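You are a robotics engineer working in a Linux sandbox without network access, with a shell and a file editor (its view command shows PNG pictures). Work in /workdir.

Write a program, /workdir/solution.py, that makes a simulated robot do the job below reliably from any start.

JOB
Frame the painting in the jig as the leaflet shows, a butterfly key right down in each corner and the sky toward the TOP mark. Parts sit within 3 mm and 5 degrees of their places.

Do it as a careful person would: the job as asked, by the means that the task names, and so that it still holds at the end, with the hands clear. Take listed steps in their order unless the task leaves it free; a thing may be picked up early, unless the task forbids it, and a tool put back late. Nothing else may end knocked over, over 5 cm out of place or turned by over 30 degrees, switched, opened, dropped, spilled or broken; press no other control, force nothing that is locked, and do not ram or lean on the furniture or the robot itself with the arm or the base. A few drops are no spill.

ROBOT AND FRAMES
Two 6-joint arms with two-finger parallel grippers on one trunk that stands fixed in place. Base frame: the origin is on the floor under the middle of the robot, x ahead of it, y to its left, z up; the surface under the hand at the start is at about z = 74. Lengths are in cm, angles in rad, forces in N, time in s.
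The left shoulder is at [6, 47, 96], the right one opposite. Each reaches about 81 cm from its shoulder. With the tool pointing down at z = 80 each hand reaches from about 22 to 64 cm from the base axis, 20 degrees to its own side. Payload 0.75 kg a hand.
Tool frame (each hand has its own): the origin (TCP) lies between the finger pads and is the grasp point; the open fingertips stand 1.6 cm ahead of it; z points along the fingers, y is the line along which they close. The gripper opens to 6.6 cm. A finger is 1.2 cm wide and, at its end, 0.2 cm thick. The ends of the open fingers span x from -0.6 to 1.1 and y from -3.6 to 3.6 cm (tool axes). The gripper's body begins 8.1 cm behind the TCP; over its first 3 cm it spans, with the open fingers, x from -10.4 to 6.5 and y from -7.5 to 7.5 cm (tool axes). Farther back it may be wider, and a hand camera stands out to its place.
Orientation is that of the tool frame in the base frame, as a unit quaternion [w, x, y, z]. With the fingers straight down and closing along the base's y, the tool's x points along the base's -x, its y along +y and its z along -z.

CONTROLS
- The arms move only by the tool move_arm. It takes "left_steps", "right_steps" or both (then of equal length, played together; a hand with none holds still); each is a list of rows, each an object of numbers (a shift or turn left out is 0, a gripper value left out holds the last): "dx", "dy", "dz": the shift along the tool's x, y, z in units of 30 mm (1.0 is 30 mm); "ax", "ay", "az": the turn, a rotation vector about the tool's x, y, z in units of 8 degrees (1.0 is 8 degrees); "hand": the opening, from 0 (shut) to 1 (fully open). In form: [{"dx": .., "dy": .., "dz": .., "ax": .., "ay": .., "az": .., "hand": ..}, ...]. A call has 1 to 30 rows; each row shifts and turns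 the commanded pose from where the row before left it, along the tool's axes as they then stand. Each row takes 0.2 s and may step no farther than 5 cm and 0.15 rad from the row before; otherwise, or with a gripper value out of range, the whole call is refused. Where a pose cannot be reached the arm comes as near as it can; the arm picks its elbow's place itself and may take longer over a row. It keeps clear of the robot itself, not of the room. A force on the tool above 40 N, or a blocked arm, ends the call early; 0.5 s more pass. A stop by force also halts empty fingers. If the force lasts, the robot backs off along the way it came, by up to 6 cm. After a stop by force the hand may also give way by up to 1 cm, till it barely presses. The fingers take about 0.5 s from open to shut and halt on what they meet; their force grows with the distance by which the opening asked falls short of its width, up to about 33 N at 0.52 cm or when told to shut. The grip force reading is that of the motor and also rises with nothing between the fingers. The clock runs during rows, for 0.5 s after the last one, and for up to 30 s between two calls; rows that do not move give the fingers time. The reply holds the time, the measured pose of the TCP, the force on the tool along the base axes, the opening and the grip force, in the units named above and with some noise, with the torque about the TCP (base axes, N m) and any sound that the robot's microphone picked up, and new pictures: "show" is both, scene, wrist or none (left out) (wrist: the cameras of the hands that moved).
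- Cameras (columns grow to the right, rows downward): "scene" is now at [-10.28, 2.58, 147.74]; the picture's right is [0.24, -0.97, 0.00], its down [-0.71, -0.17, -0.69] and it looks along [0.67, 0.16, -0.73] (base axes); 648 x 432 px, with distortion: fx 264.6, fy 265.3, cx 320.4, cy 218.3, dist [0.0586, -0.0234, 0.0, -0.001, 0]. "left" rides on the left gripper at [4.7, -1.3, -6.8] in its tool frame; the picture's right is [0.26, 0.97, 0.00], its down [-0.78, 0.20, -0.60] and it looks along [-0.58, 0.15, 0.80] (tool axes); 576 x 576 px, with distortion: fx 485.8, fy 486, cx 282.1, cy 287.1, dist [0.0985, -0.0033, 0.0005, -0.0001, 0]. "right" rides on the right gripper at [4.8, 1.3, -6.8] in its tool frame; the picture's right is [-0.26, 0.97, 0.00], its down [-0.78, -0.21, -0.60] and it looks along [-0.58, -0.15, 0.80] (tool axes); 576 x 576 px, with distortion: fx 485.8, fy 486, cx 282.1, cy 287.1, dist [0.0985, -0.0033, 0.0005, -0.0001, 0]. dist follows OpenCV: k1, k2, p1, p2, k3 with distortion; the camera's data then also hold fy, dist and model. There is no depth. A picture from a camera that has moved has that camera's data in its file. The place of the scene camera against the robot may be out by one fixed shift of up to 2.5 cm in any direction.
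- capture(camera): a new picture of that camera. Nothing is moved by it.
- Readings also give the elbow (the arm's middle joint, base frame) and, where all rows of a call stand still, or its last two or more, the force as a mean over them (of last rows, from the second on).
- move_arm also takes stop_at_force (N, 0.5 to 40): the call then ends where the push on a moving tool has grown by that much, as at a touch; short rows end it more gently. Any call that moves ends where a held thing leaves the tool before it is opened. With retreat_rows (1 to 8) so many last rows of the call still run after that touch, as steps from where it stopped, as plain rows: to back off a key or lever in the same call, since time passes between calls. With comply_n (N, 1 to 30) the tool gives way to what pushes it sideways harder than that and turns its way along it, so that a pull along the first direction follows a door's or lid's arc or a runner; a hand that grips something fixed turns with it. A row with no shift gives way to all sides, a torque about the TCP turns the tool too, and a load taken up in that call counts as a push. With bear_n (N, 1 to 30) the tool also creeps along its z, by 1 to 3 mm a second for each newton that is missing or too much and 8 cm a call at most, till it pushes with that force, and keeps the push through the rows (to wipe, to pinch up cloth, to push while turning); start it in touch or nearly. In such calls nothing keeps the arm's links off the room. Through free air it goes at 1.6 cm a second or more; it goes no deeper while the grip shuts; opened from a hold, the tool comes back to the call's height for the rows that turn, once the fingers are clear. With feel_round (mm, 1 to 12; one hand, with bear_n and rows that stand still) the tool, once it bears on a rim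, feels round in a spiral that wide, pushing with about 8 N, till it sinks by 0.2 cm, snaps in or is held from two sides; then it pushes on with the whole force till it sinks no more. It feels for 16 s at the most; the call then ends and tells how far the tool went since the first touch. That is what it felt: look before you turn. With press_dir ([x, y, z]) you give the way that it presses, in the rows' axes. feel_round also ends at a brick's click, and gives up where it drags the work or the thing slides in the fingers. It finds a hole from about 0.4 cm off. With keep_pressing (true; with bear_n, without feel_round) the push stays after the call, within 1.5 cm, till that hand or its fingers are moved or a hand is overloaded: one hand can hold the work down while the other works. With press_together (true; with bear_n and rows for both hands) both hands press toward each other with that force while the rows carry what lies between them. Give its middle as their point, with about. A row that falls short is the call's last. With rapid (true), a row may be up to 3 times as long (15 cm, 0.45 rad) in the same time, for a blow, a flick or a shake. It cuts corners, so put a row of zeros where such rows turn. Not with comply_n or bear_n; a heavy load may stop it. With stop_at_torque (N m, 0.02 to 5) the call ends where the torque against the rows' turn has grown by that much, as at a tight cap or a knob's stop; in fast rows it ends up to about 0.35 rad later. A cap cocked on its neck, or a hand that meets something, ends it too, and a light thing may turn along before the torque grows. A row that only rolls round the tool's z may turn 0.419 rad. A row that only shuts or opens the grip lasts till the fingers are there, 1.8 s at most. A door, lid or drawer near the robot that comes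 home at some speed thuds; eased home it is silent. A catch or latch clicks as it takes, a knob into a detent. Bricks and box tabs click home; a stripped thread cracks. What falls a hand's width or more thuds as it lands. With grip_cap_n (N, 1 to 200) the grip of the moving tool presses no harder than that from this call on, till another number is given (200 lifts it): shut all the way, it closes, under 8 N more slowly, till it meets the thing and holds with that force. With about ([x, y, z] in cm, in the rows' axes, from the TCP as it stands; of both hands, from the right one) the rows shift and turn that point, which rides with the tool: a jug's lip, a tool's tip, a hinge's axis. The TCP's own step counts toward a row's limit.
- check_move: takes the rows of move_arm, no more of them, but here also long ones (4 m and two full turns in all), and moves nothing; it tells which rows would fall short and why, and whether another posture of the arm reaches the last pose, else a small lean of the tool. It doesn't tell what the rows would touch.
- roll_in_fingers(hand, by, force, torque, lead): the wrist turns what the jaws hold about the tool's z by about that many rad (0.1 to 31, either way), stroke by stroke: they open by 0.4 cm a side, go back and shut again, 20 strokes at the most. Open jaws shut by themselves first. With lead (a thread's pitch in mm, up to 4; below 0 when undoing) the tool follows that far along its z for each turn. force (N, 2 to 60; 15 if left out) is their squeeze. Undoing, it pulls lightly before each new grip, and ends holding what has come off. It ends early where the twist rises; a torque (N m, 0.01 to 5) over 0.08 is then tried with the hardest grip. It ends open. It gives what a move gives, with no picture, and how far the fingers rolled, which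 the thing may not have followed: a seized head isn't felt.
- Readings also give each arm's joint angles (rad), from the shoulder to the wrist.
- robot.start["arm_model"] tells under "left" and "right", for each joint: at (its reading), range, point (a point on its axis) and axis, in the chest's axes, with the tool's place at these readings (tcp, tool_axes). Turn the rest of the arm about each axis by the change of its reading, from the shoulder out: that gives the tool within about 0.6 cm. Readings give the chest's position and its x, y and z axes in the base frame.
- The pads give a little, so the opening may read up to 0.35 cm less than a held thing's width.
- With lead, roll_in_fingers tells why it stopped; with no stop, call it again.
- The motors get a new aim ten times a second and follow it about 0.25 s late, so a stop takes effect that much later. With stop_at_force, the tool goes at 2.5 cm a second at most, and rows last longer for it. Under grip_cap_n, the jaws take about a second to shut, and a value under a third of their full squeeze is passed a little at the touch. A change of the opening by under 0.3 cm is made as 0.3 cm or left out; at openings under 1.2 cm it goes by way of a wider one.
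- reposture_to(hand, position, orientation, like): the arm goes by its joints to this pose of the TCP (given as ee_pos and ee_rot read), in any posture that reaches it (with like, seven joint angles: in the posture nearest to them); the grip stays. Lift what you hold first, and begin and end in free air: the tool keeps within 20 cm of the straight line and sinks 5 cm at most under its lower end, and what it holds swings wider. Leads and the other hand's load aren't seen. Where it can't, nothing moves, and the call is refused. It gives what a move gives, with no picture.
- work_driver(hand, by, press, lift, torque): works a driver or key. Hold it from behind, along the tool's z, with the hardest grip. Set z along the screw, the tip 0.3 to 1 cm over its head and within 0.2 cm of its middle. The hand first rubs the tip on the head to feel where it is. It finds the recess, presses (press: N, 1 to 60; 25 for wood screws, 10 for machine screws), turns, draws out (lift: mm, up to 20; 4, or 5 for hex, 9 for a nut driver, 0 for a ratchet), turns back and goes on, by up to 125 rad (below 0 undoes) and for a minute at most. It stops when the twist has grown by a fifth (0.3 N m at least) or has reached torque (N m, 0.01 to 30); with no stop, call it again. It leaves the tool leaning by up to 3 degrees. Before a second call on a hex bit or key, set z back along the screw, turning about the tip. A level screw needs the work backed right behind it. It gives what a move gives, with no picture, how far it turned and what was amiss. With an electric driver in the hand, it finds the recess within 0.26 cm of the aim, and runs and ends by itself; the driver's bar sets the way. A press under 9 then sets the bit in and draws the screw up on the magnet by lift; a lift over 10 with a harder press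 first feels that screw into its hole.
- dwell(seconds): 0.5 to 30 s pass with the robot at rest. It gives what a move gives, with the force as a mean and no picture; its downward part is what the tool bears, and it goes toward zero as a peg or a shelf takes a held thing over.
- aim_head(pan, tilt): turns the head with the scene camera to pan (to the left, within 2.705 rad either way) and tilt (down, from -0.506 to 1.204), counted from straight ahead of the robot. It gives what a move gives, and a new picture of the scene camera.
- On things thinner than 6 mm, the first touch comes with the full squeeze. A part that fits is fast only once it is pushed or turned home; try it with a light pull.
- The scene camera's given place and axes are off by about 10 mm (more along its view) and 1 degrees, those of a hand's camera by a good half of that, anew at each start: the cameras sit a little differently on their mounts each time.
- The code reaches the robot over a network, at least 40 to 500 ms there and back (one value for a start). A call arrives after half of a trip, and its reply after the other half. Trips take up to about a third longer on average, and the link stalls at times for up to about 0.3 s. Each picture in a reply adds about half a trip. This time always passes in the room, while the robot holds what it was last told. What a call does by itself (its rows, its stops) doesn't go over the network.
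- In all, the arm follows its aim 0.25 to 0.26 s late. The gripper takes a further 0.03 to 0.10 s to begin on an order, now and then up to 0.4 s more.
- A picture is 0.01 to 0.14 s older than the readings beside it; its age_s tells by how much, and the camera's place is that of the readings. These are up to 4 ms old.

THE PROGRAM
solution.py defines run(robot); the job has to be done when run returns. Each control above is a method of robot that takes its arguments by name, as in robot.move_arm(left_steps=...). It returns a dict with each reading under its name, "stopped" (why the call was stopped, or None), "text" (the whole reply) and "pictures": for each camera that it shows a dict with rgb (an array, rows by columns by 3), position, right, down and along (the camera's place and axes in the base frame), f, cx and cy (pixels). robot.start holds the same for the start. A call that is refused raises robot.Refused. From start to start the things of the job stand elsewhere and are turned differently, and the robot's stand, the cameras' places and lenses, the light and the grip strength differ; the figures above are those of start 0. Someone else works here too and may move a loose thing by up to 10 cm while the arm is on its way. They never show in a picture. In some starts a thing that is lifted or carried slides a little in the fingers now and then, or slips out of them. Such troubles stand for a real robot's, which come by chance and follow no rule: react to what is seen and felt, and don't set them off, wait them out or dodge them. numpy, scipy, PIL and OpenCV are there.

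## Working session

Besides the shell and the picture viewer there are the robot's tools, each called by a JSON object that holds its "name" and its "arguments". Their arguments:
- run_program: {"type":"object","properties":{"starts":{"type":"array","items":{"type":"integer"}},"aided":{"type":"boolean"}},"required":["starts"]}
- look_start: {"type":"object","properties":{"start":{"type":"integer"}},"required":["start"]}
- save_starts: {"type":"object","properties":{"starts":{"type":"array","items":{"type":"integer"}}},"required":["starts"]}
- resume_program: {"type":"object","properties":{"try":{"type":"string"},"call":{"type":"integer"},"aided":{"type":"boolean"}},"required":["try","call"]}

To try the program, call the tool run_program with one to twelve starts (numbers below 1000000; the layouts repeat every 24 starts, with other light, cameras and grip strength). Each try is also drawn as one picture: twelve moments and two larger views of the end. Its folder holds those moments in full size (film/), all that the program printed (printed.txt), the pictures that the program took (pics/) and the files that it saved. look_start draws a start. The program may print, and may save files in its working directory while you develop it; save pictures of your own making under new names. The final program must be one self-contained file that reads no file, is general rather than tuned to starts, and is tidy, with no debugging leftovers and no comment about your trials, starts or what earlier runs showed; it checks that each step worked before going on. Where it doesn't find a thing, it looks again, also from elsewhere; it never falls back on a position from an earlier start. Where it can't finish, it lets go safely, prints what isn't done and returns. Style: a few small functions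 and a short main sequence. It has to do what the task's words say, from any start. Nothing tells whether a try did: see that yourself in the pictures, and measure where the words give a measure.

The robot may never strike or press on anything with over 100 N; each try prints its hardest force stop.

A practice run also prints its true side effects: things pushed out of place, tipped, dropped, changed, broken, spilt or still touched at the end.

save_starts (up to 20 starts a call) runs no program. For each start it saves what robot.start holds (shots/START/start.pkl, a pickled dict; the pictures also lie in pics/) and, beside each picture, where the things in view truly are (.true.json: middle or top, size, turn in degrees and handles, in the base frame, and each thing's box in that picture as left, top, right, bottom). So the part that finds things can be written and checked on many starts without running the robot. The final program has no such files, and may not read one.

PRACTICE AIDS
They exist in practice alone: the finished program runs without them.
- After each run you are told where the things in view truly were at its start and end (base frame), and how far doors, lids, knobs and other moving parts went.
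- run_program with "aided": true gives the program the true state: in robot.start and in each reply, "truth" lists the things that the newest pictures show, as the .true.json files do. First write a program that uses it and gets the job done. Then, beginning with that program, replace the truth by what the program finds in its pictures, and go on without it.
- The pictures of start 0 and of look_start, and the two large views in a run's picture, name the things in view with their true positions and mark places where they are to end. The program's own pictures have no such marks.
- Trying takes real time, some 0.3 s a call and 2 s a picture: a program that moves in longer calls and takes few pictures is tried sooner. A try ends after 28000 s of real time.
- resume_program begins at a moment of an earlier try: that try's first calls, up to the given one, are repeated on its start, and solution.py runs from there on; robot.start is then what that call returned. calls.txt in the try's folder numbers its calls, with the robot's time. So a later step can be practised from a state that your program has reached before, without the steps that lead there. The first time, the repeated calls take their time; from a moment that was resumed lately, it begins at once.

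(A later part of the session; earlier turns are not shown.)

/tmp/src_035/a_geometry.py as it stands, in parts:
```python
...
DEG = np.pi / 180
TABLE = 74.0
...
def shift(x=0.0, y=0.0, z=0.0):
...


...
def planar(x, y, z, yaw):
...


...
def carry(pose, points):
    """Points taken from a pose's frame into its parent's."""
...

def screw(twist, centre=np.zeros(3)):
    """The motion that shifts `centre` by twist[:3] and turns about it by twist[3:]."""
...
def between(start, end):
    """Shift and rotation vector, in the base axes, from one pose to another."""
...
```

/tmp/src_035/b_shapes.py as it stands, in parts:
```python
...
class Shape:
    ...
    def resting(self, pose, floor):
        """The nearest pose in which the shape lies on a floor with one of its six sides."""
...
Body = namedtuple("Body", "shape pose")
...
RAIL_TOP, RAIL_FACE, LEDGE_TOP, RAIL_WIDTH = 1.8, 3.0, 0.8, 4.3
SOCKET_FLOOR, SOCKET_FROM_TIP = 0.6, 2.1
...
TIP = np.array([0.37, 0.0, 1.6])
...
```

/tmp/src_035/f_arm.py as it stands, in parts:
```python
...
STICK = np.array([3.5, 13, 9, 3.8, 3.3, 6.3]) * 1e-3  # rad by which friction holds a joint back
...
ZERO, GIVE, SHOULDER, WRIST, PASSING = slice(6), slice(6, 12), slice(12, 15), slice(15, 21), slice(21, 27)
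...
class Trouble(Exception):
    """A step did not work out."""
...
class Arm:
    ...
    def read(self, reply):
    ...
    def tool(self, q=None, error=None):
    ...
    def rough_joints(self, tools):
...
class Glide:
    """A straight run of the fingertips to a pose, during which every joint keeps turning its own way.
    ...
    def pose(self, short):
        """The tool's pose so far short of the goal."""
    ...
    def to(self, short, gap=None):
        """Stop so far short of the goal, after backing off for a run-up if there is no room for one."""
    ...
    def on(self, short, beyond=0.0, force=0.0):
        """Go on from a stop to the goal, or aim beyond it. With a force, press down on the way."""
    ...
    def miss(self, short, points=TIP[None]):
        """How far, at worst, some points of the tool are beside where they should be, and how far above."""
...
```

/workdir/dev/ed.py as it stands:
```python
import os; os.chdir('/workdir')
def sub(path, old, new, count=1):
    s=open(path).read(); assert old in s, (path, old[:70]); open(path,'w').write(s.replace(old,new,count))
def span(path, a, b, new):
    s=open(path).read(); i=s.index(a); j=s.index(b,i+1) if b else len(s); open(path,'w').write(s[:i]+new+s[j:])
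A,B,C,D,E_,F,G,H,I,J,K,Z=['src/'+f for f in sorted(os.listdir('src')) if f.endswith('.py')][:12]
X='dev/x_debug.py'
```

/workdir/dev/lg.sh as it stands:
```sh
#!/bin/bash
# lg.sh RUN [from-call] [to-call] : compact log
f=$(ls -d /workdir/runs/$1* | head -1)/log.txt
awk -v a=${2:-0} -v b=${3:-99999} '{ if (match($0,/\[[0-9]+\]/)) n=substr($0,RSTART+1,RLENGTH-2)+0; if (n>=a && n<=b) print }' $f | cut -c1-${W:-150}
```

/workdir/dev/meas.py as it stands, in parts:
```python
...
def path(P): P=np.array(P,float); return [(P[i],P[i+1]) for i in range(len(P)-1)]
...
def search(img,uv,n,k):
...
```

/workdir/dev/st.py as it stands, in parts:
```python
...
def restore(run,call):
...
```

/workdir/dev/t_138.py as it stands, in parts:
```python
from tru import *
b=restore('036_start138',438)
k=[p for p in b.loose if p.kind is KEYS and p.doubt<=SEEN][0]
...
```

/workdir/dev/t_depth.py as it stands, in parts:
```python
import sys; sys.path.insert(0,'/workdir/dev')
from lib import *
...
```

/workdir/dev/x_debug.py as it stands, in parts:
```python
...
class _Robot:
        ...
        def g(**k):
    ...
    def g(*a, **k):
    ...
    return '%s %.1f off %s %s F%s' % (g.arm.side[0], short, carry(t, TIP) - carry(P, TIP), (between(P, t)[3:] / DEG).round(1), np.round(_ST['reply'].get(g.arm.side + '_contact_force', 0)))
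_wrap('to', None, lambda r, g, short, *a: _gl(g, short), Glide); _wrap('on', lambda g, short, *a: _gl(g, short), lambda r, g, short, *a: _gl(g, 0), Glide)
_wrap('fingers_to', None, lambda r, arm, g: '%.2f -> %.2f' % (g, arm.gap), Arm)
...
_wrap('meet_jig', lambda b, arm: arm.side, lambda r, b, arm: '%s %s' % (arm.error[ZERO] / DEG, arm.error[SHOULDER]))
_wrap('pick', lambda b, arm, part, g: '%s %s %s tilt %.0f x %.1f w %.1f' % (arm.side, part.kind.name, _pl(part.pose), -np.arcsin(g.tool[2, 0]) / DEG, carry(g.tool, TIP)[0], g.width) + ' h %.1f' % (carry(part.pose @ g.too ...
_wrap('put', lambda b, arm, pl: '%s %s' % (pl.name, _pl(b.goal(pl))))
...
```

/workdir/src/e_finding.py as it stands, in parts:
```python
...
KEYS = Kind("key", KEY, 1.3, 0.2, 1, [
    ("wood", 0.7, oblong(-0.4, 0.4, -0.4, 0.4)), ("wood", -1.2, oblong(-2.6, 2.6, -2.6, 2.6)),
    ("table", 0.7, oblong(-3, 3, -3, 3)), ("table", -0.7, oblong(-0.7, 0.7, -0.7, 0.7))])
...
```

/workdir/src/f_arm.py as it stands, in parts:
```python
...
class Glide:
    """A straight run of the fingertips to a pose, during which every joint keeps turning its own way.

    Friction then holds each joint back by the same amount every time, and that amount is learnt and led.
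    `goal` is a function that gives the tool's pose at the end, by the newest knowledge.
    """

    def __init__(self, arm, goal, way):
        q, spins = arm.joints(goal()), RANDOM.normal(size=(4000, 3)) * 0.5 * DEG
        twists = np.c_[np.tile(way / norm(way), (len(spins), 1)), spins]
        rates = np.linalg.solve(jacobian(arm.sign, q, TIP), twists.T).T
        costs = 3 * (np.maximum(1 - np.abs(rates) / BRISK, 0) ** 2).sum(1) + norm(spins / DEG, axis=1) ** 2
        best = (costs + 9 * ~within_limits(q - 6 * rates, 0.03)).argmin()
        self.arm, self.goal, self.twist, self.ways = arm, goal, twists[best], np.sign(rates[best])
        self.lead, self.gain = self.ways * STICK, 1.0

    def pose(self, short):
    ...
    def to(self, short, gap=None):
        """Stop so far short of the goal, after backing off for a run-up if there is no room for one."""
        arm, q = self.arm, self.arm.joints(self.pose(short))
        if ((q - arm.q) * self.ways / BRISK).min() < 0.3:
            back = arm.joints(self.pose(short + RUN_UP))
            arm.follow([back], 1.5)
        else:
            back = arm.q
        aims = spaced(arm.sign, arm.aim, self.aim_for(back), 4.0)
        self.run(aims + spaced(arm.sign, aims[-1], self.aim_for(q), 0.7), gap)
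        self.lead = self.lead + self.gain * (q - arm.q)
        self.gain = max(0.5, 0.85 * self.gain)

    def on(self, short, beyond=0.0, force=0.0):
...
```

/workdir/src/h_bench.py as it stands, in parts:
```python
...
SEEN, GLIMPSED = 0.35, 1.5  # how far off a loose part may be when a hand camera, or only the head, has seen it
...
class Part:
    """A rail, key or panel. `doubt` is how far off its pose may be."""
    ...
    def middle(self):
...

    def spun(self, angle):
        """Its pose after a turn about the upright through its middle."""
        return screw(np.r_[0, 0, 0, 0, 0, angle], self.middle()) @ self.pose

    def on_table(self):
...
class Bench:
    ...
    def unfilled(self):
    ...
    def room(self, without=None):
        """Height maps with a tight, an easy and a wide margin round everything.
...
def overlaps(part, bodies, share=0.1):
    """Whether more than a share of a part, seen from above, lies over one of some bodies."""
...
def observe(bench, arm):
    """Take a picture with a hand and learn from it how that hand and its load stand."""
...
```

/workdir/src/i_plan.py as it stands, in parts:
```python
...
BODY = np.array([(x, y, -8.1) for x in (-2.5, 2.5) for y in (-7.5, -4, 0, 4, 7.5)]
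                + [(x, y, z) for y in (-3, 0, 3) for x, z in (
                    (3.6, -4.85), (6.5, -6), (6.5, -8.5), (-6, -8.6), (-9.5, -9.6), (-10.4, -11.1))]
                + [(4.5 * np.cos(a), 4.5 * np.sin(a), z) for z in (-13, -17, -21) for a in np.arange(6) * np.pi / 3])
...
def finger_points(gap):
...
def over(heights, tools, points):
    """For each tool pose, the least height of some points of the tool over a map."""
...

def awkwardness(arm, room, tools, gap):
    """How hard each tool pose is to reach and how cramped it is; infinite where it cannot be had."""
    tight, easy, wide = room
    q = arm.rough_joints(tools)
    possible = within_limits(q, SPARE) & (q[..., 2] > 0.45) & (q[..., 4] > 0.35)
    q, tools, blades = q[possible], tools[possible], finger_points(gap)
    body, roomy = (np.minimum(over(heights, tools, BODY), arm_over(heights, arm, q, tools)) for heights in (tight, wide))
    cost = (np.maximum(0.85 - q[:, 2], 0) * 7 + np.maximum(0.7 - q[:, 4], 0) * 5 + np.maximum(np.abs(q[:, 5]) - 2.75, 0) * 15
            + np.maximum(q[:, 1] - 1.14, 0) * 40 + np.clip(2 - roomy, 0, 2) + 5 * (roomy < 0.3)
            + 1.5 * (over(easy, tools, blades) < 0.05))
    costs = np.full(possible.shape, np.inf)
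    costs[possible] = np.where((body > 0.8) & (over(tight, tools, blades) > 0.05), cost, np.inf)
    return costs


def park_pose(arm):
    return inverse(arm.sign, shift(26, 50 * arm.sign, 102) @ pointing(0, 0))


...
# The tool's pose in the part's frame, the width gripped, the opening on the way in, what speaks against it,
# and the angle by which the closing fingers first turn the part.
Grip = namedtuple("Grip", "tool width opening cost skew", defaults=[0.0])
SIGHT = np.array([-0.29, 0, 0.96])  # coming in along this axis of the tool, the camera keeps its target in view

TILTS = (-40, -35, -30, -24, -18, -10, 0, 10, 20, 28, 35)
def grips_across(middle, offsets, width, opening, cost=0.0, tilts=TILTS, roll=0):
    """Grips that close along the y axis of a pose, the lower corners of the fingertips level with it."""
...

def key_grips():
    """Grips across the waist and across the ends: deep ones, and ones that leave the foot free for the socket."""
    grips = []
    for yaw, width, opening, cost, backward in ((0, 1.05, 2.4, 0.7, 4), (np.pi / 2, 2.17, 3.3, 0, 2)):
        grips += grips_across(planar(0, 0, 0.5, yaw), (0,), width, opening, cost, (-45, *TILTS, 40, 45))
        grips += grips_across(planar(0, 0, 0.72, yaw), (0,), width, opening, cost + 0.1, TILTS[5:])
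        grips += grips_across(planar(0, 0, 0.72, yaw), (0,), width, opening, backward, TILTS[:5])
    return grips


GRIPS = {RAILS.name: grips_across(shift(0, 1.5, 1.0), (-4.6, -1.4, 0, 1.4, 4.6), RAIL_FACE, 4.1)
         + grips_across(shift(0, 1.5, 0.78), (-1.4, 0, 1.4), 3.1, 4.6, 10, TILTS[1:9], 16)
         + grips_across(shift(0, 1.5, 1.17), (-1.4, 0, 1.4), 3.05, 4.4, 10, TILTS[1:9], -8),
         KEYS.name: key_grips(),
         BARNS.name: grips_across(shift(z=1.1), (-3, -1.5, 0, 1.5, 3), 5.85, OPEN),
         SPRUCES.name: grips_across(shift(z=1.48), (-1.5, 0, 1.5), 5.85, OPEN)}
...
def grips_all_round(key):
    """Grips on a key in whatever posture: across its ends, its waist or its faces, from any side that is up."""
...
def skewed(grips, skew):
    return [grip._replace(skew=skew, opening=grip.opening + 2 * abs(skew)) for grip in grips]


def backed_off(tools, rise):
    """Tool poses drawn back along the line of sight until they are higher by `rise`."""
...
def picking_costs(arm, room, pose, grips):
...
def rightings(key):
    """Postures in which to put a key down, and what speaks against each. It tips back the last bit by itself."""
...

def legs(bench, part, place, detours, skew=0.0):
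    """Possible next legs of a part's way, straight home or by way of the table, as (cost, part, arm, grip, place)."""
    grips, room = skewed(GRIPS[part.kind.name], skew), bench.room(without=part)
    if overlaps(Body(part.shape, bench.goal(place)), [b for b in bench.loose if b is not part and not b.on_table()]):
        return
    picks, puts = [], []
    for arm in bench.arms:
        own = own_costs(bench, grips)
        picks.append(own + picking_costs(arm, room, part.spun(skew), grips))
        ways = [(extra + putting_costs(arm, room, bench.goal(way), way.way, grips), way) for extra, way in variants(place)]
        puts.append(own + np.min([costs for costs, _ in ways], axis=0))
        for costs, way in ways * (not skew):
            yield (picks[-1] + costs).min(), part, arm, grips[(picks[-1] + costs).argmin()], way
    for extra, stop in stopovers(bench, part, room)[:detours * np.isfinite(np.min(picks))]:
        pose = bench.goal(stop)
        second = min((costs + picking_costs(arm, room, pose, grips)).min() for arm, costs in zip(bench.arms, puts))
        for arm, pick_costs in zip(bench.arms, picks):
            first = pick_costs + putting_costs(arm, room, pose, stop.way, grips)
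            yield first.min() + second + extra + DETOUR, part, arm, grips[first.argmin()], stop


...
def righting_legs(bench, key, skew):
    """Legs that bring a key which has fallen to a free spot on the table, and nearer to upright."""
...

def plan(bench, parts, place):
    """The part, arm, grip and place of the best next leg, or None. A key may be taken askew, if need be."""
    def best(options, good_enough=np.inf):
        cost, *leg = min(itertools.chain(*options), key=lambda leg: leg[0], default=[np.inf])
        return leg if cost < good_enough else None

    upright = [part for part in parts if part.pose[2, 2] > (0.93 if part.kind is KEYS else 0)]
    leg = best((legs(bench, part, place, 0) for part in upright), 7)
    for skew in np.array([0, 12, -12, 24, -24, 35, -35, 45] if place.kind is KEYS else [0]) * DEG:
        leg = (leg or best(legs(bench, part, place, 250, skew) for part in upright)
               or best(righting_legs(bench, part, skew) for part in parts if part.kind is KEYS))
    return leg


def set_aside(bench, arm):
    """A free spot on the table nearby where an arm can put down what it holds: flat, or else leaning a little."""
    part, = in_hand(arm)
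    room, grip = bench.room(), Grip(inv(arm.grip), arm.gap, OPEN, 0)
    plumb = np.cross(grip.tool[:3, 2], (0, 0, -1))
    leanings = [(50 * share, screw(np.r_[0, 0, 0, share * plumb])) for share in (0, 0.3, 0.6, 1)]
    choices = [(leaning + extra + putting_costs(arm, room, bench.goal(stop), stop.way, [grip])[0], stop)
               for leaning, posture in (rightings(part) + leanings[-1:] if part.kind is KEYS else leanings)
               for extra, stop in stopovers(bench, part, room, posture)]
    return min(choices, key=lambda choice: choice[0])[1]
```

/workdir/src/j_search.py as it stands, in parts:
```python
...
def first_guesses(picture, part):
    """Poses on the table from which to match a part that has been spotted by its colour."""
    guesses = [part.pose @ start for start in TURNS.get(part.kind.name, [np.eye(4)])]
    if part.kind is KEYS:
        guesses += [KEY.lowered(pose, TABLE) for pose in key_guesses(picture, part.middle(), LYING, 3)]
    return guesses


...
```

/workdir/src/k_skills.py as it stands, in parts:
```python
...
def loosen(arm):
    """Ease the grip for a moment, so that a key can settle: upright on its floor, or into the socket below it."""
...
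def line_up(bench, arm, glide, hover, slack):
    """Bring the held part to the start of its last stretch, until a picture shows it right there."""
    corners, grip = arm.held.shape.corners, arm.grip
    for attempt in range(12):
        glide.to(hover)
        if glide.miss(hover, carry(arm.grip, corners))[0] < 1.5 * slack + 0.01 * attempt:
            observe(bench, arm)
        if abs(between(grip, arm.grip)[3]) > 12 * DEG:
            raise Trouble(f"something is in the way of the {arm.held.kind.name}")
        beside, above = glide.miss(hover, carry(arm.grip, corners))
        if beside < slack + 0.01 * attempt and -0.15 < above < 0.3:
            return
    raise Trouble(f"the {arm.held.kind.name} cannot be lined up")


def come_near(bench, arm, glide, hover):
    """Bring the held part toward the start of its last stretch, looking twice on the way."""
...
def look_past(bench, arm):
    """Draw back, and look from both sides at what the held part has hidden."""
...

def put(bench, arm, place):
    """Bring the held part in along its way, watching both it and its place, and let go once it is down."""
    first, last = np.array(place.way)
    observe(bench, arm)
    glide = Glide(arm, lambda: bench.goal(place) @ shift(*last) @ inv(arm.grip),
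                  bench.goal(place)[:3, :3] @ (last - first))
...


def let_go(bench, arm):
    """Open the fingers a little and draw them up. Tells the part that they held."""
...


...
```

```bash
cd /workdir; cp -r src /tmp/src_036; cat > /tmp/e1.py <<'E'
import sys; sys.path.insert(0,'/workdir/dev')
from ed import *
sub(H,'''    def spun(self, angle):
        """Its pose after a turn about the upright through its middle."""
        return screw(np.r_[0, 0, 0, 0, 0, angle], self.middle()) @ self.pose
''','''    def spun(self, spin):
        """Its pose after a turn about its middle by a rotation vector."""
        return screw(np.r_[0, 0, 0, spin], self.middle()) @ self.pose
''')
sub(I,'''# and the angle by which the closing fingers first turn the part.
Grip = namedtuple("Grip", "tool width opening cost skew", defaults=[0.0])
''','''# and the rotation vector by which the closing fingers first turn the part.
SQUARE = np.zeros(3)
Grip = namedtuple("Grip", "tool width opening cost skew", defaults=[SQUARE])
''')
span(I,'def key_grips','GRIPS = {','''def key_grips():
    """Grips across the waist and across the ends: deep ones, and ones that leave the foot free for the socket.

    At some tilts the latter give a poor view of the key, or a poor hold on it when it is pushed.
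    """
    grips = []
    for yaw, width, opening, cost, good in ((0, 1.05, 2.4, 0.7, TILTS[5:]), (np.pi / 2, 2.17, 3.3, 0, TILTS[4:-1])):
        poor = [tilt for tilt in TILTS if tilt not in good]
        for depth, extra, tilts in ((0.5, 0, (-45, *TILTS, 40, 45)), (0.72, 0.1, good), (0.72, 3 + 6 * cost, poor)):
            grips += grips_across(planar(0, 0, depth, yaw), (0,), width, opening, cost + extra, tilts)
    return grips


''')
sub(I,'opening=grip.opening + 2 * abs(skew))','opening=grip.opening + 2 * norm(skew))')
sub(I,'def legs(bench, part, place, detours, skew=0.0):','def legs(bench, part, place, detours, skew=SQUARE):')
sub(I,'''    if overlaps(Body(part.shape, bench.goal(place)), [b for b in bench.loose if b is not part and not b.on_table()]):
        return
''','')
sub(I,'ways * (not skew)','ways * (not skew.any())')
span(I,'def plan(','def set_aside','''def uprighting(part):
    return Rotation.align_vectors([[0, 0, 1]], [part.pose[:3, 2]])[0].as_rotvec()


def plan(bench, parts, place):
    """The part, arm, grip and place of the best next leg, or None. A key may be taken askew, if need be."""
    def best(options, good_enough=np.inf):
        cost, *leg = min(itertools.chain(*options), key=lambda leg: leg[0], default=[np.inf])
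        return leg if cost < good_enough else None

    goal = Body(place.kind.shape, bench.goal(place))
    parts = [part for part in parts if not overlaps(goal, [b for b in bench.loose if b is not part and not b.on_table()])]
    upright = [part for part in parts if part.pose[2, 2] > (0.93 if part.kind is KEYS else 0)]
    keys = [part for part in parts if part.kind is KEYS]
    leg = best((legs(bench, part, place, 0) for part in upright), 7)
    for skew in np.outer([0, 12, -12, 24, -24, 35, -35, 45] if keys else [0], [0, 0, DEG]):
        leg = (leg or best(legs(bench, part, place, 250, skew) for part in upright)
               or best(righting_legs(bench, key, skew) for key in keys))
    return leg or best(legs(bench, key, place, 250, uprighting(key)) for key in keys if 0.5 < key.pose[2, 2] < 0.99)


''')
sub(K,'''    if part.kind is KEYS:
        loosen(arm)
    if arm.gap < 0.6 or abs(arm.gap + 0.05 - grip.width) > 0.4 + 2 * abs(grip.skew):''','''    if part.kind is KEYS and not grip.skew.any():
        loosen(arm)
    if arm.gap < 0.6 or abs(arm.gap + 0.05 - grip.width) > 0.4 + 2 * norm(grip.skew):''')
span(K,'def put(','def let_go','''def lower_key(bench, arm, glide, hover, place):
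    """Push the held key into its socket until the fingertips meet the rails; failing that, let it drop in."""
    rim = bench.goal(place)[2, 3] + RAIL_TOP - SOCKET_FLOOR
    for _ in range(3):
        line_up(bench, arm, glide, hover, place.slack)
        glide.on(hover, force=15)
        observe(bench, arm)
        if carry(arm.tool(), finger_points(arm.gap))[:, 2].min() < rim + 0.2:
            return True
        line_up(bench, arm, glide, hover, place.slack)
        loosen(arm)
        observe(bench, arm)
        if glide.miss(0)[1] < 0.33:
            return True
    return False


def lower(bench, arm, glide, hover, place):
    """Set the held part down. Where it meets something on the way, have a better look and try again."""
    for attempt in range(3):
        if attempt:
            look_past(bench, arm)
            come_near(bench, arm, glide, hover)
        line_up(bench, arm, glide, hover, place.slack)
        glide.on(hover, (0.1 + place.slack / 2) * (place.way[1][2] == 0))
        if glide.miss(0)[1] < max(0.25, 1.5 * place.slack):
            return True
    return False


def put(bench, arm, place):
    """Bring the held part in along its way, watching both it and its place, and let go once it is down."""
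    first, last = np.array(place.way)
    observe(bench, arm)
    glide = Glide(arm, lambda: bench.goal(place) @ shift(*last) @ inv(arm.grip),
                  bench.goal(place)[:3, :3] @ (last - first))
    hover = norm(last - first)
    come_near(bench, arm, glide, hover)
    if not (lower_key if place.kind is KEYS and place.rails else lower)(bench, arm, glide, hover, place):
        raise Trouble(f"the {place.kind.name} does not go in")
    part = let_go(bench, arm)
    if place.name == "table":
        part.pose = part.shape.resting(part.pose, TABLE)


''')
sub(X,"(' skew %.0f' % (g.skew / DEG) if g.skew else '')","(' skew %s' % (g.skew / DEG).round() if g.skew.any() else '')")
E
python3 /tmp/e1.py; cat dev/lib.py | head -20; cat dev/build.py; cat > dev/t_143.py <<'E'
from tru import *
b=restore('036_start143',570)
k=[p for p in b.loose if p.kind is KEYS and p.doubt<=SEEN]
print([(p.middle().round(1),p.on_table()) for p in k])
for kk in ([p for p in k if not p.on_table()],k):
    t=time.time(); leg=plan(b,kk,b.unfilled()[0]); print('%.1f s'%(time.time()-t),leg and (leg[0].middle(),leg[1].side,leg[2].skew/DEG,leg[2].width,leg[2].opening,-np.arcsin(leg[2].tool[2,0])/DEG,leg[3].name))
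E
python3 dev/build.py; cd dev; python3 t_143.py
```

```text
import glob,os,sys
_src=os.path.join(os.path.dirname(os.path.abspath(__file__)),'..','src')
for _f in sorted(glob.glob(_src+'/[a-y]_*.py')): exec(compile(open(_f).read(),_f,'exec'))
import pickle,time,json
from montage import montage
np.set_printoptions(precision=2,suppress=True,linewidth=190)
def read_pose(r,side):
    q=r[side+'_ee_rot']; M=shift(*r[side+'_ee_pos']); M[:3,:3]=Rotation.from_quat([*q[1:],q[0]]).as_matrix(); return M
def overlay(pic,bodies,motion=np.eye(4),screens=(),g=.7,s=1,im=None,col=(0,255,0)):
    if im is None:
        im=(255*(pic.rgb[...,::-1]/255.)**g).astype(np.uint8); im[~pic.clear]//=2
        if s!=1: im=cv2.resize(im,None,fx=s,fy=s,interpolation=cv2.INTER_CUBIC)
    o=Outline(pic,bodies,screens,motion)
    for u in pic.project(carry(motion,o.points)): cv2.circle(im,tuple(int(t) for t in ((u+.5)*s-.5)*16),9,col,-1,cv2.LINE_AA,4)
    return im
def tw(t): return np.r_[t[:3],t[3:]/DEG]
"""build.py [final] [stop=NAME] [resume=STATEFILE] [extra.py]: concatenates src modules (and the debug hooks) into solution.py"""
import glob,sys,os,base64
os.chdir('/workdir')
opt=dict((a.split('=',1)+[1])[:2] for a in sys.argv[1:])
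s=''.join(open(f).read() for f in sorted(glob.glob('src/[a-z]_*.py'))).rstrip()+'\n'
if 'final' not in opt:
    blob=base64.b64encode(open(opt['resume'],'rb').read()) if 'resume' in opt else None
    s+='\n\nSTOP_BEFORE = %r\nRESUME = %r\n'%(opt.get('stop'),blob)+open('dev/x_debug.py').read()
    s+=''.join(open(f).read() for f in opt if f.endswith('.py'))
open('solution.py','w').write(s); compile(s,'solution.py','exec')
[(array([ 69.4, -23.2,  74.8]), True), (array([64. ,  6.7, 77.5]), False), (array([ 57.2, -25.9,  74.8]), True)]
4.8 s (array([64.01,  6.67, 77.46]), 'left', array([-35.78,  26.58,   0.  ]), 1.05, np.float64(3.955966828292209), np.float64(-39.99999999999999), 'table')
4.5 s (array([64.01,  6.67, 77.46]), 'left', array([-35.78,  26.58,   0.  ]), 1.05, np.float64(3.955966828292209), np.float64(-39.99999999999999), 'table')
```

```bash
cd /workdir; python3 dev/build.py resume=runs/036_start143/state_390.pkz "stop=bottom"
```

```text
(no output)
```

{"name": "resume_program", "arguments": {"try": "036_start143", "call": 390}}

```text
start 143: the program ran to its end; ended at 1132 s after 111 calls; force stops 1, the hardest at 40 N; side effects: fr key0 is still touched; picture: runs/037_start143/film.png
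truly, at the start (base frame, cm): walnut rail middle [43.1, 14.4, 74.9], turned 172.0 degrees; butterfly key middle [65.1, -19.2, 74.8], turned -92.0 degrees; walnut rail middle [49.7, 22.5, 74.9], turned -5.0 degrees; butterfly key middle [69.2, -24.4, 74.8], turned 152.0 degrees; walnut rail middle [46.0, 30.6, 74.9], turned 1.0 degrees; butterfly key middle [63.9, -34.6, 74.8], turned -36.0 degrees; walnut rail middle [66.9, 25.1, 74.9], turned -91.0 degrees; butterfly key middle [57.4, -30.8, 74.8], turned 87.0 degrees; barn panel middle [39.6, -29.5, 75.0], turned -27.0 degrees; spruce panel middle [37.7, -5.9, 75.0], turned 171.0 degrees; floor slat middle [45.7, 44.3, 74.7], turned -1.0 degrees; floor slat middle [45.7, 50.9, 74.7], turned 1.0 degrees
truly, at the end (base frame, cm): walnut rail middle [62.1, -2.0, 76.1], turned 90.0 degrees; butterfly key middle [62.8, 5.6, 77.8], turned -44.0 degrees; walnut rail middle [48.2, -2.0, 76.1], turned -90.0 degrees; butterfly key middle [69.2, -24.4, 74.8], turned 152.0 degrees; walnut rail middle [55.2, 5.0, 76.1], turned -180.0 degrees; butterfly key middle [55.1, 20.1, 74.8], turned -103.0 degrees; walnut rail middle [55.3, -9.0, 76.1], turned 0.0 degrees; barn panel middle [39.6, -29.5, 75.0], turned -27.0 degrees; spruce panel middle [38.4, -12.7, 75.0], turned 170.0 degrees; frame leaflet middle [86.9, 2.8, 87.3], turned -98.0 degrees; floor slat middle [45.7, 44.3, 74.7], turned -1.0 degrees; soccer ball middle [82.5, 43.6, 84.2], turned -91.0 degrees; blue bench tray middle [87.3, 40.8, 75.1], turned -77.0 degrees; carrier end middle [61.0, 50.5, 81.5], turned -180.0 degrees
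At the top left key: the left arm was stopped: stopped in row 7 (left hand): the force on the tool passed its limit at 40 N (the readings are from after the stop); the commanded pose is now the measured one
Traceback (most recent call last):
  File "solution.py", line 2412, in run
    try: _run(r)
         ~~~~^^^
  File "solution.py", line 2297, in run
    fill_next(bench)
    ~~~~~~~~~^^^^^^^
  File "solution.py", line 2404, in fill_next
    try: _fill(bench)
         ~~~~~^^^^^^^
  File "solution.py", line 2266, in fill_next
    seat(bench, *bring(bench, place), place)
                 ~~~~~^^^^^^^^^^^^^^
  File "solution.py", line 2219, in bring
    put(bench, arm, way)
    ~~~^^^^^^^^^^^^^^^^^
  File "solution.py", line 2332, in g
    try: r = f(*a, **k)
             ~^^^^^^^^^
  File "solution.py", line 2036, in put
    if not (lower_key if place.kind is KEYS and place.rails else lower)(bench, arm, glide, hover, place):
           ~~~~~~~~~~~~~~~~~~~~~~~~~~~~~~~~~~~~~~~~~~~~~~~~~~~~~~~~~~~~^^^^^^^^^^^^^^^^^^^^^^^^^^^^^^^^^
  File "solution.py", line 2003, in lower_key
    glide.on(hover, force=15)
    ~~~~~~~~^^^^^^^^^^^^^^^^^
  File "solution.py", line 2330, in g
    if before: dbg(name, before(*a, **k))
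                         ~~~~~~^^^^^^^^^
TypeError: <lambda>() got an unexpected keyword argument 'force'
```

```bash
cd /workdir; sed -i "s/_wrap('on', lambda g, short, \*a: _gl(g, short), lambda r, g, short, \*a: _gl(g, 0), Glide)/_wrap('on', lambda g, short, *a, **k: _gl(g, short), lambda r, g, short, *a, **k: _gl(g, 0), Glide)/" dev/x_debug.py; dev/lg.sh 037_start143 0 520 | grep -v "align [JR]" | sed 's/^ *//; s/  */ /g' | cut -c1-170 | grep -v "=route\|spot" | head -70
```

```text
[394] #### fill top left key t=896 real=6
[394] find_fallen key [64.15 6.64 78.24]
[396] =align K pic396 s0.29 n61 d[-0.03 -0.57 0.02] r[1.2 0.8 3. ]
[396] =align K pic396 s0.27 n66 d[-0.41 -0.54 -0.07] r[ 1.4 -0.6 1.3]
[396] =align K pic396 s0.31 n90 d[-0.18 0.31 -0.03] r[ 1.9 1.1 -1.6]
[396] =align K pic396 s0.31 n80 d[-0.34 0.18 -0.09] r[ 3.7 0.4 -3.4]
[396] =align K pic396 s0.29 n91 d[-0.21 -0.53 -0.01] r[4.3 1.3 0.2]
[396] =align K pic396 s0.38 n86 d[-0.43 -0.78 -0.05] r[1.7 2.3 4.4]
[396] =align K pic396 s0.28 n79 d[-0.51 -0.76 -0.1 ] r[ 6. 0.8 -3.2]
[396] =align K pic396 s0.31 n96 d[-0.29 -0.16 -0.03] r[-1.8 2. -0.8]
[396] =align K pic396 s0.42 n93 d[-0.36 -0.13 -0.04] r[ 8.6 -2.4 -2.7]
[396] =align K pic396 s0.51 n83 d[-0.15 -0.08 -0.01] r[ 4. 1.9 -0.1]
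[396] =align K pic396 s0.58 n94 d[0.2 0.19 0.09] r[5.8 2.3 4.2]
[396] =align K pic396 s0.29 n83 d[-0.76 -0.24 -0.17] r[ 3.7 -3.5 0.7]
[396] =align K pic396 s0.31 n79 d[-0.83 -0.07 -0.17] r[ 1.4 -3.2 5. ]
[396] =align K pic396 s0.45 n85 d[ 0.41 -0.14 0.05] r[4.1 0.6 3. ]
[396] =is_new_part True s0.58 n94 clear -0.04
[396] =check_part True (64.34 7.11 76.89 y137.5 t44.8) mid [64. 6.66 77.46] []
[396] =find_fallen ['(64.34 7.11 76.89 y137.5 t44.8) mid [64. 6.66 77.46]'] | truth []
[396] =misfit [1.1 1.57] off (0.01 -0.28 1.09 y4.3 t44.8) []
[396] pick left key (64.34 7.11 76.89 y137.5 t44.8) tilt -40 x -0.6 w 1.1 h 1.0 skew [-36. 27. 0.]
[398] =align K pic398 s0.69 n149 d[0.01 0.05 0.1 ] r[ 0.5 -3.7 -1.2]
[398] =align K pic398 s0.47 n138 d[-0.09 -0. -0.02] r[-1.6 -3.7 -0.8]
[398] =check_part True (64.34 7.16 76.99 y136.5 t47.4) mid [63.96 6.72 77.53] []
[400] =to l 3.5 off [ 0. 0.19 -0.03] [ 0.1 0.1 -0. ] F[-6. 4. 2.]
[401] =align K pic401 s0.69 n175 d[ 0. 0.02 -0. ] r[ 0.2 0.3 -0.1]
[401] =align K pic401 s0.42 n163 d[-0.02 -0.02 0.01] r[-0.3 0.2 -0.6]
[401] =check_part True (64.35 7.19 76.99 y136.4 t47.4) mid [63.97 6.74 77.53] []
[402] =to l 1.9 off [-0. -0.05 0.06] [-0.2 -0. 0.1] F[-6. 5. 2.]
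[402] on l 1.9 off [-0. -0.05 0.06] [-0.2 -0. 0.1] F[-6. 5. 2.]
[403] =on l 0.0 off [ 0.12 -0.1 0.08] [ 0.1 -0.4 0.1] F[-7. 6. 1.]
[404] =fingers_to 0.00 -> 1.11
[405] put table (61.00 18.00 74.00 y105.0 t0.0)
[406] =align K pic406 s0.43 n181 d[ 0.11 -0.25 0.19] r[ 2.4 -0.9 1.3]
[406] =align K pic406 s0.70 n175 d[-0.15 -0.03 0.46] r[10.8 11.8 -1.2]
[408] =align K pic408 s0.68 n181 d[ 0. 0.02 -0.02] r[ 0.1 -0.5 0.4]
[409] =to l 2.2 off [ 0.02 -0.04 0.09] [-0.1 -0.2 -0.2] F[-5. 1. 2.]
[410] =align K pic410 s0.70 n182 d[-0.03 0.01 -0.02] r[-0.3 0.8 0.3]
[412] =to l 1.0 off [ 0.22 -0.11 0.92] [-0.7 -0.3 0.4] F[-11. 3. 13.]
[413] =align K pic413 s0.70 n182 d[-0.03 0.01 -0.02] r[-0.3 0.7 0.3]
[415] =to l 1.0 off [ 0.36 -0.06 0.73] [-0.1 -0.1 0.4] F[-14. 5. 20.]
[416] =align K pic416 s0.71 n183 d[-0.03 0.01 -0.02] r[-0.2 0.4 0.5]
[418] =to l 1.0 off [0.54 0.06 0.99] [-1. -0.3 0.5] F[-19. 7. 28.]
[419] =align K pic419 s0.70 n182 d[-0.02 0.01 -0.03] r[-0.2 0.2 0.5]
[421] STOP stopped in row 7 (left hand): the force on the tool passed its limit at 40 N (the readings are from after the stop); the commanded po
[422] TROUBLE the left arm was stopped: stopped in row 7 (left hand): the force on the tool passed its limit at 40 N (the readings are from afte
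[422] #### fill top left key t=956 real=60
[423] put table (57.00 22.00 74.73 y-106.1 t47.8)
[424] =align K pic424 s0.70 n182 d[-0.02 0.01 -0.03] r[-0.1 0.1 0.6]
[427] =align K pic427 s0.72 n179 d[ 0. -0.08 -0.04] r[-0.5 0.4 0.4]
[429] =to l 2.2 off [ 0.08 0.12 -0.06] [-0. 0. 0.3] F[ 0. -0. 2.]
[430] =align K pic430 s0.71 n180 d[ 0.01 -0.08 -0.04] r[-0.5 0.3 0.4]
[431] =to l 1.0 off [-0.03 -0.11 0.11] [ 0.1 -0.3 -0.2] F[0. 0. 2.]
[432] =align K pic432 s0.70 n180 d[ 0. -0.08 -0.05] r[-0.4 0.3 0.3]
[432] =line_up (56.95 21.97 75.89 y-106.3 t48.0) truth []
[432] on l 1.0 off [-0.05 -0.03 0.16] [ 0. -0.3 -0.4] F[0. 0. 2.]
[433] =on l 0.0 off [ 0.05 -0.09 -0.02] [ 0.4 -0.5 -0.4] F[ 3. -2. 8.]
[433] let_go (57.04 21.91 74.70 y-106.8 t47.3)
[434] =fingers_to 2.21 -> 2.22
[435] review ['bottom rail', 'left rail']
[436] =fingers_to 6.60 -> 6.60
[439] =misfit [0.09 0. ] off (0.06 -0.05 0.00 y0.1 t0.0) []
[440] =misfit [0.14 0. ] off (-0.10 -0.08 0.00 y0.1 t0.0) []
[440] pick right key (65.52 -17.95 74.00 y86.3 t0.0) tilt -30 x -0.0 w 2.2 h 0.8
[443] =align K pic443 s0.63 n161 d[-0.03 0.06 -0.04] r[ 0.1 0. -0.1]
[443] =align K pic443 s0.46 n156 d[-0.01 0.07 0. ] r[ 0.1 0. -0.5]
[443] =check_part True (65.49 -17.89 74.00 y86.2 t0.0)
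[445] =to r 3.3 off [-0.09 0.12 -0.04] [0.2 0. 0.1] F[-5. -3. 1.]
[446] =align K pic446 s0.61 n184 d[ 0. 0.01 -0.05] r[0.2 0.1 0.1]
[446] =align K pic446 s0.46 n178 d[0.01 0.01 0.03] r[ 0.1 0. -0.4]
```

```bash
cd /workdir; cat > dev/t_block.py <<'E'
import re,glob,sys,os
n=0
for run in sorted(sum((glob.glob('/workdir/runs/%s_*'%a) for a in sys.argv[1:]),[])):
    last=None; ctx=''
    for l in open(run+'/log.txt'):
        if re.search(r'\] (put|pick|press) ',l): ctx=l.strip()[:40]; last=None
        m=re.search(r'\[(\d+)\] =to (\w) (\S+) off \[\s*(\S+)\s+(\S+)\s+(\S+?)\s*\].*F(.*)',l)
        if m:
            n+=1; z=float(m[6])
            if z>0.45 and last and last[0]==m[3] and last[1]>0.3: print(os.path.basename(run),ctx,m[1],m[3],last[1],z,m[7])
            last=(m[3],z)
print(n)
E
python3 dev/t_block.py 031 032 033 035 036
```

```text
031_start62 [510] press 18 [ 56.71 -10.34  77.6 ] 517 0.5 0.81 0.79 [-0.  0. 10.]
031_start62 [510] press 18 [ 56.71 -10.34  77.6 ] 518 0.5 0.79 0.8 [ 0.  2. 14.]
031_start62 [510] press 18 [ 56.71 -10.34  77.6 ] 520 0.5 0.8 0.78 [-0. -0. 16.]
031_start62 [510] press 18 [ 56.71 -10.34  77.6 ] 522 0.5 0.78 0.81 [-2. -1. 18.]
031_start62 [525] press 18 [ 56.67 -10.29  77.6 ] 531 0.5 0.8 0.8 [ 2.  1. 11.]
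031_start62 [525] press 18 [ 56.67 -10.29  77.6 ] 533 0.5 0.8 0.68 [ 0. -0. 13.]
033_start109 [487] put spruce panel (51.51 -4.64 76.0 497 0.6 0.65 0.65 [-6. -7. 10.]
035_start134 [126] put bottom rail (39.64 -0.99 75.20 159 1.1 0.64 0.59 [-8.  8. 22.]
035_start134 [126] put bottom rail (39.64 -0.99 75.20 161 1.1 0.59 0.55 [-10.  11.  25.]
035_start134 [126] put bottom rail (39.64 -0.99 75.20 164 1.1 0.55 0.56 [-10.  12.  27.]
4935
```

```bash
cd /workdir/dev; cat > t_tmp.py <<'E'
from tru import *
import zlib
F,_=pickle.loads(zlib.decompress(open('/workdir/runs/037_start143/fits.pkz','rb').read()))
b=restore('036_start143',390); arm=b.arms[0]
for pic in (410,413,416,419,432):
    f=[f for f in F if f[0]==pic][0]; tool=f[1]@inv(arm.mount)
    P=carry(tool,BODY); i=P[:,2].argmin(); q=arm.rough_joints(tool)
    print(pic,'tip',carry(tool,TIP),'tilt',np.arccos(-tool[2,2])/DEG,'roll',tool[2,1],'lowest',BODY[i],P[i],'over',over(b.room()[0],tool,BODY),q)
E
python3 t_tmp.py; grep -n "^ *[0-9]* *\(412\|415\) \|^41[25]" ../runs/037_start143/calls.txt | head -3 | cut -c1-200
```

```text
410 tip [61.35 17.1  77.22] tilt 55.95482248114095 roll -0.007136481479267087 lowest [-9.5  3.  -9.6] [54.09 30.34 75.3 ] over 1.2953517418324054 [0.28 0.94 1.35 1.45 0.77 1.08]
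413 tip [61.61 17.05 76.87] tilt 57.093705246321555 roll -0.02683950519693678 lowest [-9.5  3.  -9.6] [54.29 30.21 74.59] over 0.5887561959090277 [0.28 0.95 1.35 1.5  0.77 1.02]
416 tip [61.7  17.11 76.68] tilt 56.40775996038125 roll -0.02402105330818956 lowest [-9.5  3.  -9.6] [54.42 30.32 74.58] over 0.5847551905478667 [0.28 0.96 1.34 1.48 0.76 1.04]
419 tip [61.89 17.22 76.89] tilt 57.305411706780376 roll -0.017284009911338553 lowest [-9.5  3.  -9.6] [54.6  30.39 74.59] over 0.5875249229693082 [0.27 0.96 1.33 1.49 0.78 1.04]
432 tip [57.24 23.24 75.84] tilt 9.148622856756264 roll -0.005361424990606555 lowest [ 3.6   3.   -4.85] [60.7  24.62 82.7 ] over 8.702262413964945 [ 0.52  1.01  0.89 -0.13  1.32 -1.23]
412:412 942.5 s move_arm
415:415 946.9 s move_arm
```

```bash
cd /workdir; sed -i 's/and last\[0\]==m\[3\] and last\[1\]>0.3/and last[1]>0.45/' dev/t_block.py; python3 dev/t_block.py 031 032 033 035 036 | grep -v start62; cat > /tmp/e2.py <<'E'
import sys; sys.path.insert(0,'/workdir/dev')
from ed import *
sub(F,'''        self.lead, self.gain = self.ways * STICK, 1.0
''','''        self.lead, self.gain, self.blocked = self.ways * STICK, 1.0, 0
''')
sub(F,'''        self.lead = self.lead + self.gain * (q - arm.q)
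        self.gain = max(0.5, 0.85 * self.gain)
''','''        self.blocked = self.blocked + 1 if self.miss(short)[1] > 0.45 else 0
        if self.blocked < 2:
            self.lead = self.lead + self.gain * (q - arm.q)
            self.gain = max(0.5, 0.85 * self.gain)
''')
sub(F,'''    `goal` is a function that gives the tool's pose at the end, by the newest knowledge.
''','''    `goal` is a function that gives the tool's pose at the end, by the newest knowledge.
    `blocked` counts the stops in a row at which the tool stayed too high.
''')
sub(K,'''    corners, grip = arm.held.shape.corners, arm.grip
    for attempt in range(12):
        glide.to(hover)
''','''    corners, grip, heights = arm.held.shape.corners, arm.grip, bench.room()[0]
    for attempt in range(12):
        if over(heights, glide.pose(0), BODY) < 0.2:
            raise Trouble(f"the {arm.held.kind.name} sits so that the hand has no room to put it down")
        glide.to(hover)
''')
sub(K,"if abs(between(grip, arm.grip)[3]) > 12 * DEG:","if glide.blocked > 1 or abs(between(grip, arm.grip)[3]) > 12 * DEG:")
sub(I,"(-9.5, -9.6)","(-10.1, -9.6)")
sub(I,"(rightings(part) + leanings[-1:] if part.kind is KEYS else leanings)","leanings + rightings(part)[1:] * (part.kind is KEYS)")
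E
python3 /tmp/e2.py; python3 dev/build.py; cd dev; python3 t_143.py; python3 t_138.py | grep -v "\[\]"; cd ..;  python3 dev/build.py resume=runs/036_start143/state_390.pkz
```

```text
033_start109 [487] put spruce panel (51.51 -4.64 76.0 497 0.6 0.65 0.65 [-6. -7. 10.]
035_start134 [126] put bottom rail (39.64 -0.99 75.20 159 1.1 0.64 0.59 [-8.  8. 22.]
035_start134 [126] put bottom rail (39.64 -0.99 75.20 161 1.1 0.59 0.55 [-10.  11.  25.]
035_start134 [126] put bottom rail (39.64 -0.99 75.20 164 1.1 0.55 0.56 [-10.  12.  27.]
4935
[(array([ 69.4, -23.2,  74.8]), True), (array([64. ,  6.7, 77.5]), False), (array([ 57.2, -25.9,  74.8]), True)]
4.3 s (array([64.01,  6.67, 77.46]), 'left', array([-35.78,  26.58,   0.  ]), 1.05, np.float64(3.955966828292209), np.float64(-39.99999999999999), 'table')
4.4 s (array([64.01,  6.67, 77.46]), 'left', array([-35.78,  26.58,   0.  ]), 1.05, np.float64(3.955966828292209), np.float64(-39.99999999999999), 'table')
[67.05 -8.89 74.  ] 86.7015201963767Traceback (most recent call last):
  File "/workdir/dev/t_138.py", line 8, in <module>
    g=skewed(GRIPS['key'],skew*DEG); c=picking_costs(arm,room,k.spun(skew*DEG),g)+[x.cost for x in g]
                                                              ~~~~~~^^^^^^^^^^
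  File "/workdir/dev/../src/h_bench.py", line 47, in spun
    return screw(np.r_[0, 0, 0, spin], self.middle()) @ self.pose
           ~~~~~^^^^^^^^^^^^^^^^^^^^^^^^^^^^^^^^^^^^^
  File "/workdir/dev/../src/a_geometry.py", line 58, in screw
    pose[:3, :3] = Rotation.from_rotvec(twist[3:]).as_matrix()
                   ~~~~~~~~~~~~~~~~~~~~^^^^^^^^^^^
  File "scipy/spatial/transform/_rotation.pyx", line 1280, in scipy.spatial.transform._rotation.Rotation.from_rotvec
ValueError: Expected `rot_vec` to have shape (3,) or (N, 3), got (1,)
```

```bash
cd /workdir/dev; cat ../src/d_kinematics.py | sed -n 1,25p; cat > t_reach.py <<'E'
from tru import *
import re
b=restore('036_start138',438)
k=[p for p in b.loose if p.kind is KEYS and p.doubt<=SEEN][0]
room=b.room(without=k); arm=b.arms[1]; print(arm.error[SHOULDER],arm.error[ZERO]/DEG)
src=open('../src/i_plan.py').read(); f=src[src.index('def awkwardness'):src.index('def park_pose')]
for e,w in ((0.45,0.35),(0.3,0.35),(0.45,0.22),(0.3,0.22)):
    exec(f.replace('> 0.45','> %s'%e).replace('> 0.35','> %s'%w),sys.modules['lib'].__dict__)
    print('elbow',e,'wrist',w)
    for dx in (-1,0,1,2.5):
        kk=Part(KEYS,shift(dx)@k.pose,SEEN); out=[]
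        for skew in (0,12,24,35,45):
            s=np.array([0,0,skew*DEG]); g=skewed(GRIPS['key']+grips_all_round(kk),s); c=picking_costs(arm,room,kk.spun(s),g)
            out.append('%d:%s'%(skew,sorted({round(-np.arcsin(x.tool[2,0])/DEG) for x,y in zip(g,c) if np.isfinite(y)})))
        print('  ',dx,*out)
E
python3 t_reach.py
```

```text
# ---------------------------------------------------------------- kinematics

UPPER_ARM, UPPER_ARM_OFFSET, FOREARM, HAND = 30.0, 5.955, 30.0, 19.98
LOWEST = np.array([-3.03, -1.8, 0.33, -3.03, 0.15, -3.035])
HIGHEST = np.array([3.03, 1.215, 3.08, 3.03, 2.18, 3.035])
MASSES = ((1, 0.8, (2, 0, 20.6)), (2, 0.32, (0, 0, 10.5)), (3, 0.41, (0, 0, -4.9)),
          (4, 0.115, (0, 0, 4.7)), (5, 0.84, (-1, 0, 11)))


def links(sign, q):
    """Poses of the six joints and of the tool; sign is 1 for the left arm, -1 for the right."""
    q = np.moveaxis(q, -1, 0)
    steps = [shift(6, 47 * sign, 96) @ turn(2, -sign * q[0]), turn(1, q[1]),
             shift(UPPER_ARM_OFFSET, 0, UPPER_ARM) @ turn(1, q[2]),
             shift(z=FOREARM) @ turn(2, -sign * q[3]), turn(1, q[4]),
             turn(2, -sign * q[5]), shift(z=HAND)]
    return list(itertools.accumulate(steps, np.matmul))


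def forward(sign, q):
    return links(sign, q)[-1]


def jacobian(sign, q, point=np.zeros(3)):
    """Shift of a point of the tool and turn of the tool, in the base axes, for each joint's turn."""
[-1.54  2.61  0.01] [-0.43  0.37 -0.74 -0.15 -1.91  0.59]
elbow 0.45 wrist 0.35
   -1 0:[] 12:[] 24:[-45, -40] 35:[] 45:[-45, -40, 40]
   0 0:[] 12:[] 24:[-45, -40, 40] 35:[] 45:[-45, -40]
   1 0:[] 12:[] 24:[] 35:[] 45:[]
   2.5 0:[] 12:[] 24:[] 35:[] 45:[]
elbow 0.3 wrist 0.35
   -1 0:[] 12:[] 24:[-45, -40] 35:[] 45:[-45, -40, 40]
   0 0:[] 12:[] 24:[-45, -40, 40] 35:[] 45:[-45, -40]
   1 0:[] 12:[] 24:[] 35:[] 45:[]
   2.5 0:[] 12:[] 24:[] 35:[] 45:[]
elbow 0.45 wrist 0.22
   -1 0:[] 12:[] 24:[-45, -40, 40] 35:[40] 45:[-45, -40, 40, 45]
   0 0:[] 12:[] 24:[-45, -40, 40] 35:[40] 45:[-45, -40]
   1 0:[] 12:[] 24:[] 35:[] 45:[]
   2.5 0:[] 12:[] 24:[] 35:[] 45:[]
elbow 0.3 wrist 0.22
   -1 0:[] 12:[] 24:[-45, -40, 40] 35:[40] 45:[-45, -40, 40, 45]
   0 0:[] 12:[] 24:[-45, -40, 40] 35:[40] 45:[-45, -40]
   1 0:[] 12:[] 24:[] 35:[] 45:[]
   2.5 0:[] 12:[] 24:[] 35:[] 45:[]
```

```bash
cd /workdir/dev; cat > t_reach.py <<'E'
from tru import *
b=restore('036_start138',438)
k=[p for p in b.loose if p.kind is KEYS and p.doubt<=SEEN][0]
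room=b.room(without=k); arm=b.arms[1]
for dx in (0,1,2):
  kk=Part(KEYS,shift(dx)@k.pose,SEEN)
  for skew in (12,24):
    s=np.array([0,0,skew*DEG])
    for g in skewed(GRIPS['key'],s):
        T=kk.spun(s)@g.tool; t=round(-np.arcsin(g.tool[2,0])/DEG)
        if abs(t)>=40 and g.width>2 and carry(T,[0,0,-20])[0]<60 and carry(g.tool,TIP)[2]<1:
            P=np.array([T,backed_off(T,3.2),backed_off(T,6.5)])
            print(dx,skew,t,arm.rough_joints(P)[[0,2]].ravel(),over(room[0],P,BODY).round(1))
E
python3 t_reach.py
```

```text
0 12 -45 [ 0.61  1.22  0.72 -0.62  0.6  -2.27  0.64  0.94  1.06 -0.7   0.57 -2.16] [-1.6  1.6  4.9]
0 12 -40 [ 0.61  1.27  0.57 -0.44  0.74 -2.46  0.63  0.99  0.9  -0.49  0.7  -2.39] [-0.3  2.9  6.2]
0 12 40 [ 0.6   1.31  0.48 -0.41  0.79  0.64  0.68  0.77  1.34 -0.7   0.56  1.04] [-0.7  2.9  6.2]
0 12 45 [ 0.61  1.23  0.67 -0.58  0.63  0.82  0.72  0.7   1.52 -1.06  0.48  1.42] [-1.5  2.1  6.6]
0 24 -45 [ 0.56  1.16  0.84 -0.36  0.43 -2.67  0.58  0.89  1.16 -0.43  0.39 -2.59] [1.4 4.6 7.9]
0 24 -40 [ 0.56  1.21  0.7  -0.23  0.59 -2.81  0.57  0.94  1.01 -0.26  0.56 -2.77] [2.5 5.7 9.2]
0 24 40 [ 0.56  1.23  0.64 -0.21  0.64  0.31  0.6   0.71  1.45 -0.45  0.37  0.59] [0.7 4.7 9.2]
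0 24 45 [ 0.56  1.17  0.79 -0.33  0.46  0.43  0.61  0.64  1.63 -1.02  0.23  1.18] [-0.1  4.3  8.4]
1 12 -45 [ 0.6   1.28  0.6  -0.56  0.64 -2.35  0.63  0.97  0.99 -0.66  0.59 -2.22] [-1.6  1.6  4.9]
1 12 -40 [ 0.6   1.38  0.34 -0.38  0.84 -2.54  0.62  1.04  0.82 -0.46  0.73 -2.43] [-0.3  2.9  6.2]
1 12 40 [ 0.59   nan   nan   nan   nan   nan  0.67  0.79  1.29 -0.66  0.57  0.99] [-0.3  2.9  6.2]
1 12 45 [ 0.6   1.3   0.53 -0.52  0.68  0.74  0.71  0.72  1.47 -1.02  0.48  1.37] [-1.1  2.1  6.6]
1 24 -45 [ 0.55  1.21  0.74 -0.31  0.47 -2.74  0.57  0.92  1.1  -0.38  0.41 -2.65] [1.4 4.6 7.9]
1 24 -40 [ 0.55  1.27  0.57 -0.2   0.66 -2.85  0.56  0.98  0.93 -0.23  0.59 -2.81] [2.5 5.7 9.2]
1 24 40 [ 0.55  1.31  0.48 -0.18  0.72  0.27  0.58  0.74  1.4  -0.4   0.39  0.54] [0.7 4.7 9.2]
1 24 45 [ 0.55  1.23  0.69 -0.28  0.51  0.38  0.6   0.67  1.59 -0.92  0.24  1.07] [-0.1  4.3  8.4]
2 12 -45 [ 0.6   1.37  0.42 -0.49  0.72 -2.44  0.62  1.01  0.92 -0.62  0.61 -2.28] [-1.6  1.6  4.9]
2 12 -40 [ 0.59   nan   nan   nan   nan   nan  0.61  1.09  0.72 -0.42  0.77 -2.48] [-0.3  2.9  6.2]
2 12 40 [ 0.58   nan   nan   nan   nan   nan  0.66  0.82  1.24 -0.63  0.58  0.95] [0.7 2.9 6.2]
2 12 45 [ 0.59   nan   nan   nan   nan   nan  0.69  0.74  1.43 -0.97  0.48  1.31] [-0.1  2.1  6.6]
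2 24 -45 [ 0.55  1.27  0.62 -0.26  0.53 -2.79  0.56  0.96  1.03 -0.34  0.44 -2.7 ] [1.4 4.6 7.9]
2 24 -40 [ 0.54  1.38  0.35 -0.16  0.77 -2.9   0.55  1.02  0.85 -0.21  0.63 -2.84] [2.5 5.7 9.2]
2 24 40 [ 0.54   nan   nan   nan   nan   nan  0.57  0.76  1.35 -0.36  0.41  0.49] [-11.9   4.7   9.2]
2 24 45 [ 0.54  1.29  0.55 -0.24  0.58  0.32  0.59  0.69  1.54 -0.82  0.24  0.96] [0.7 4.3 8.4]
```

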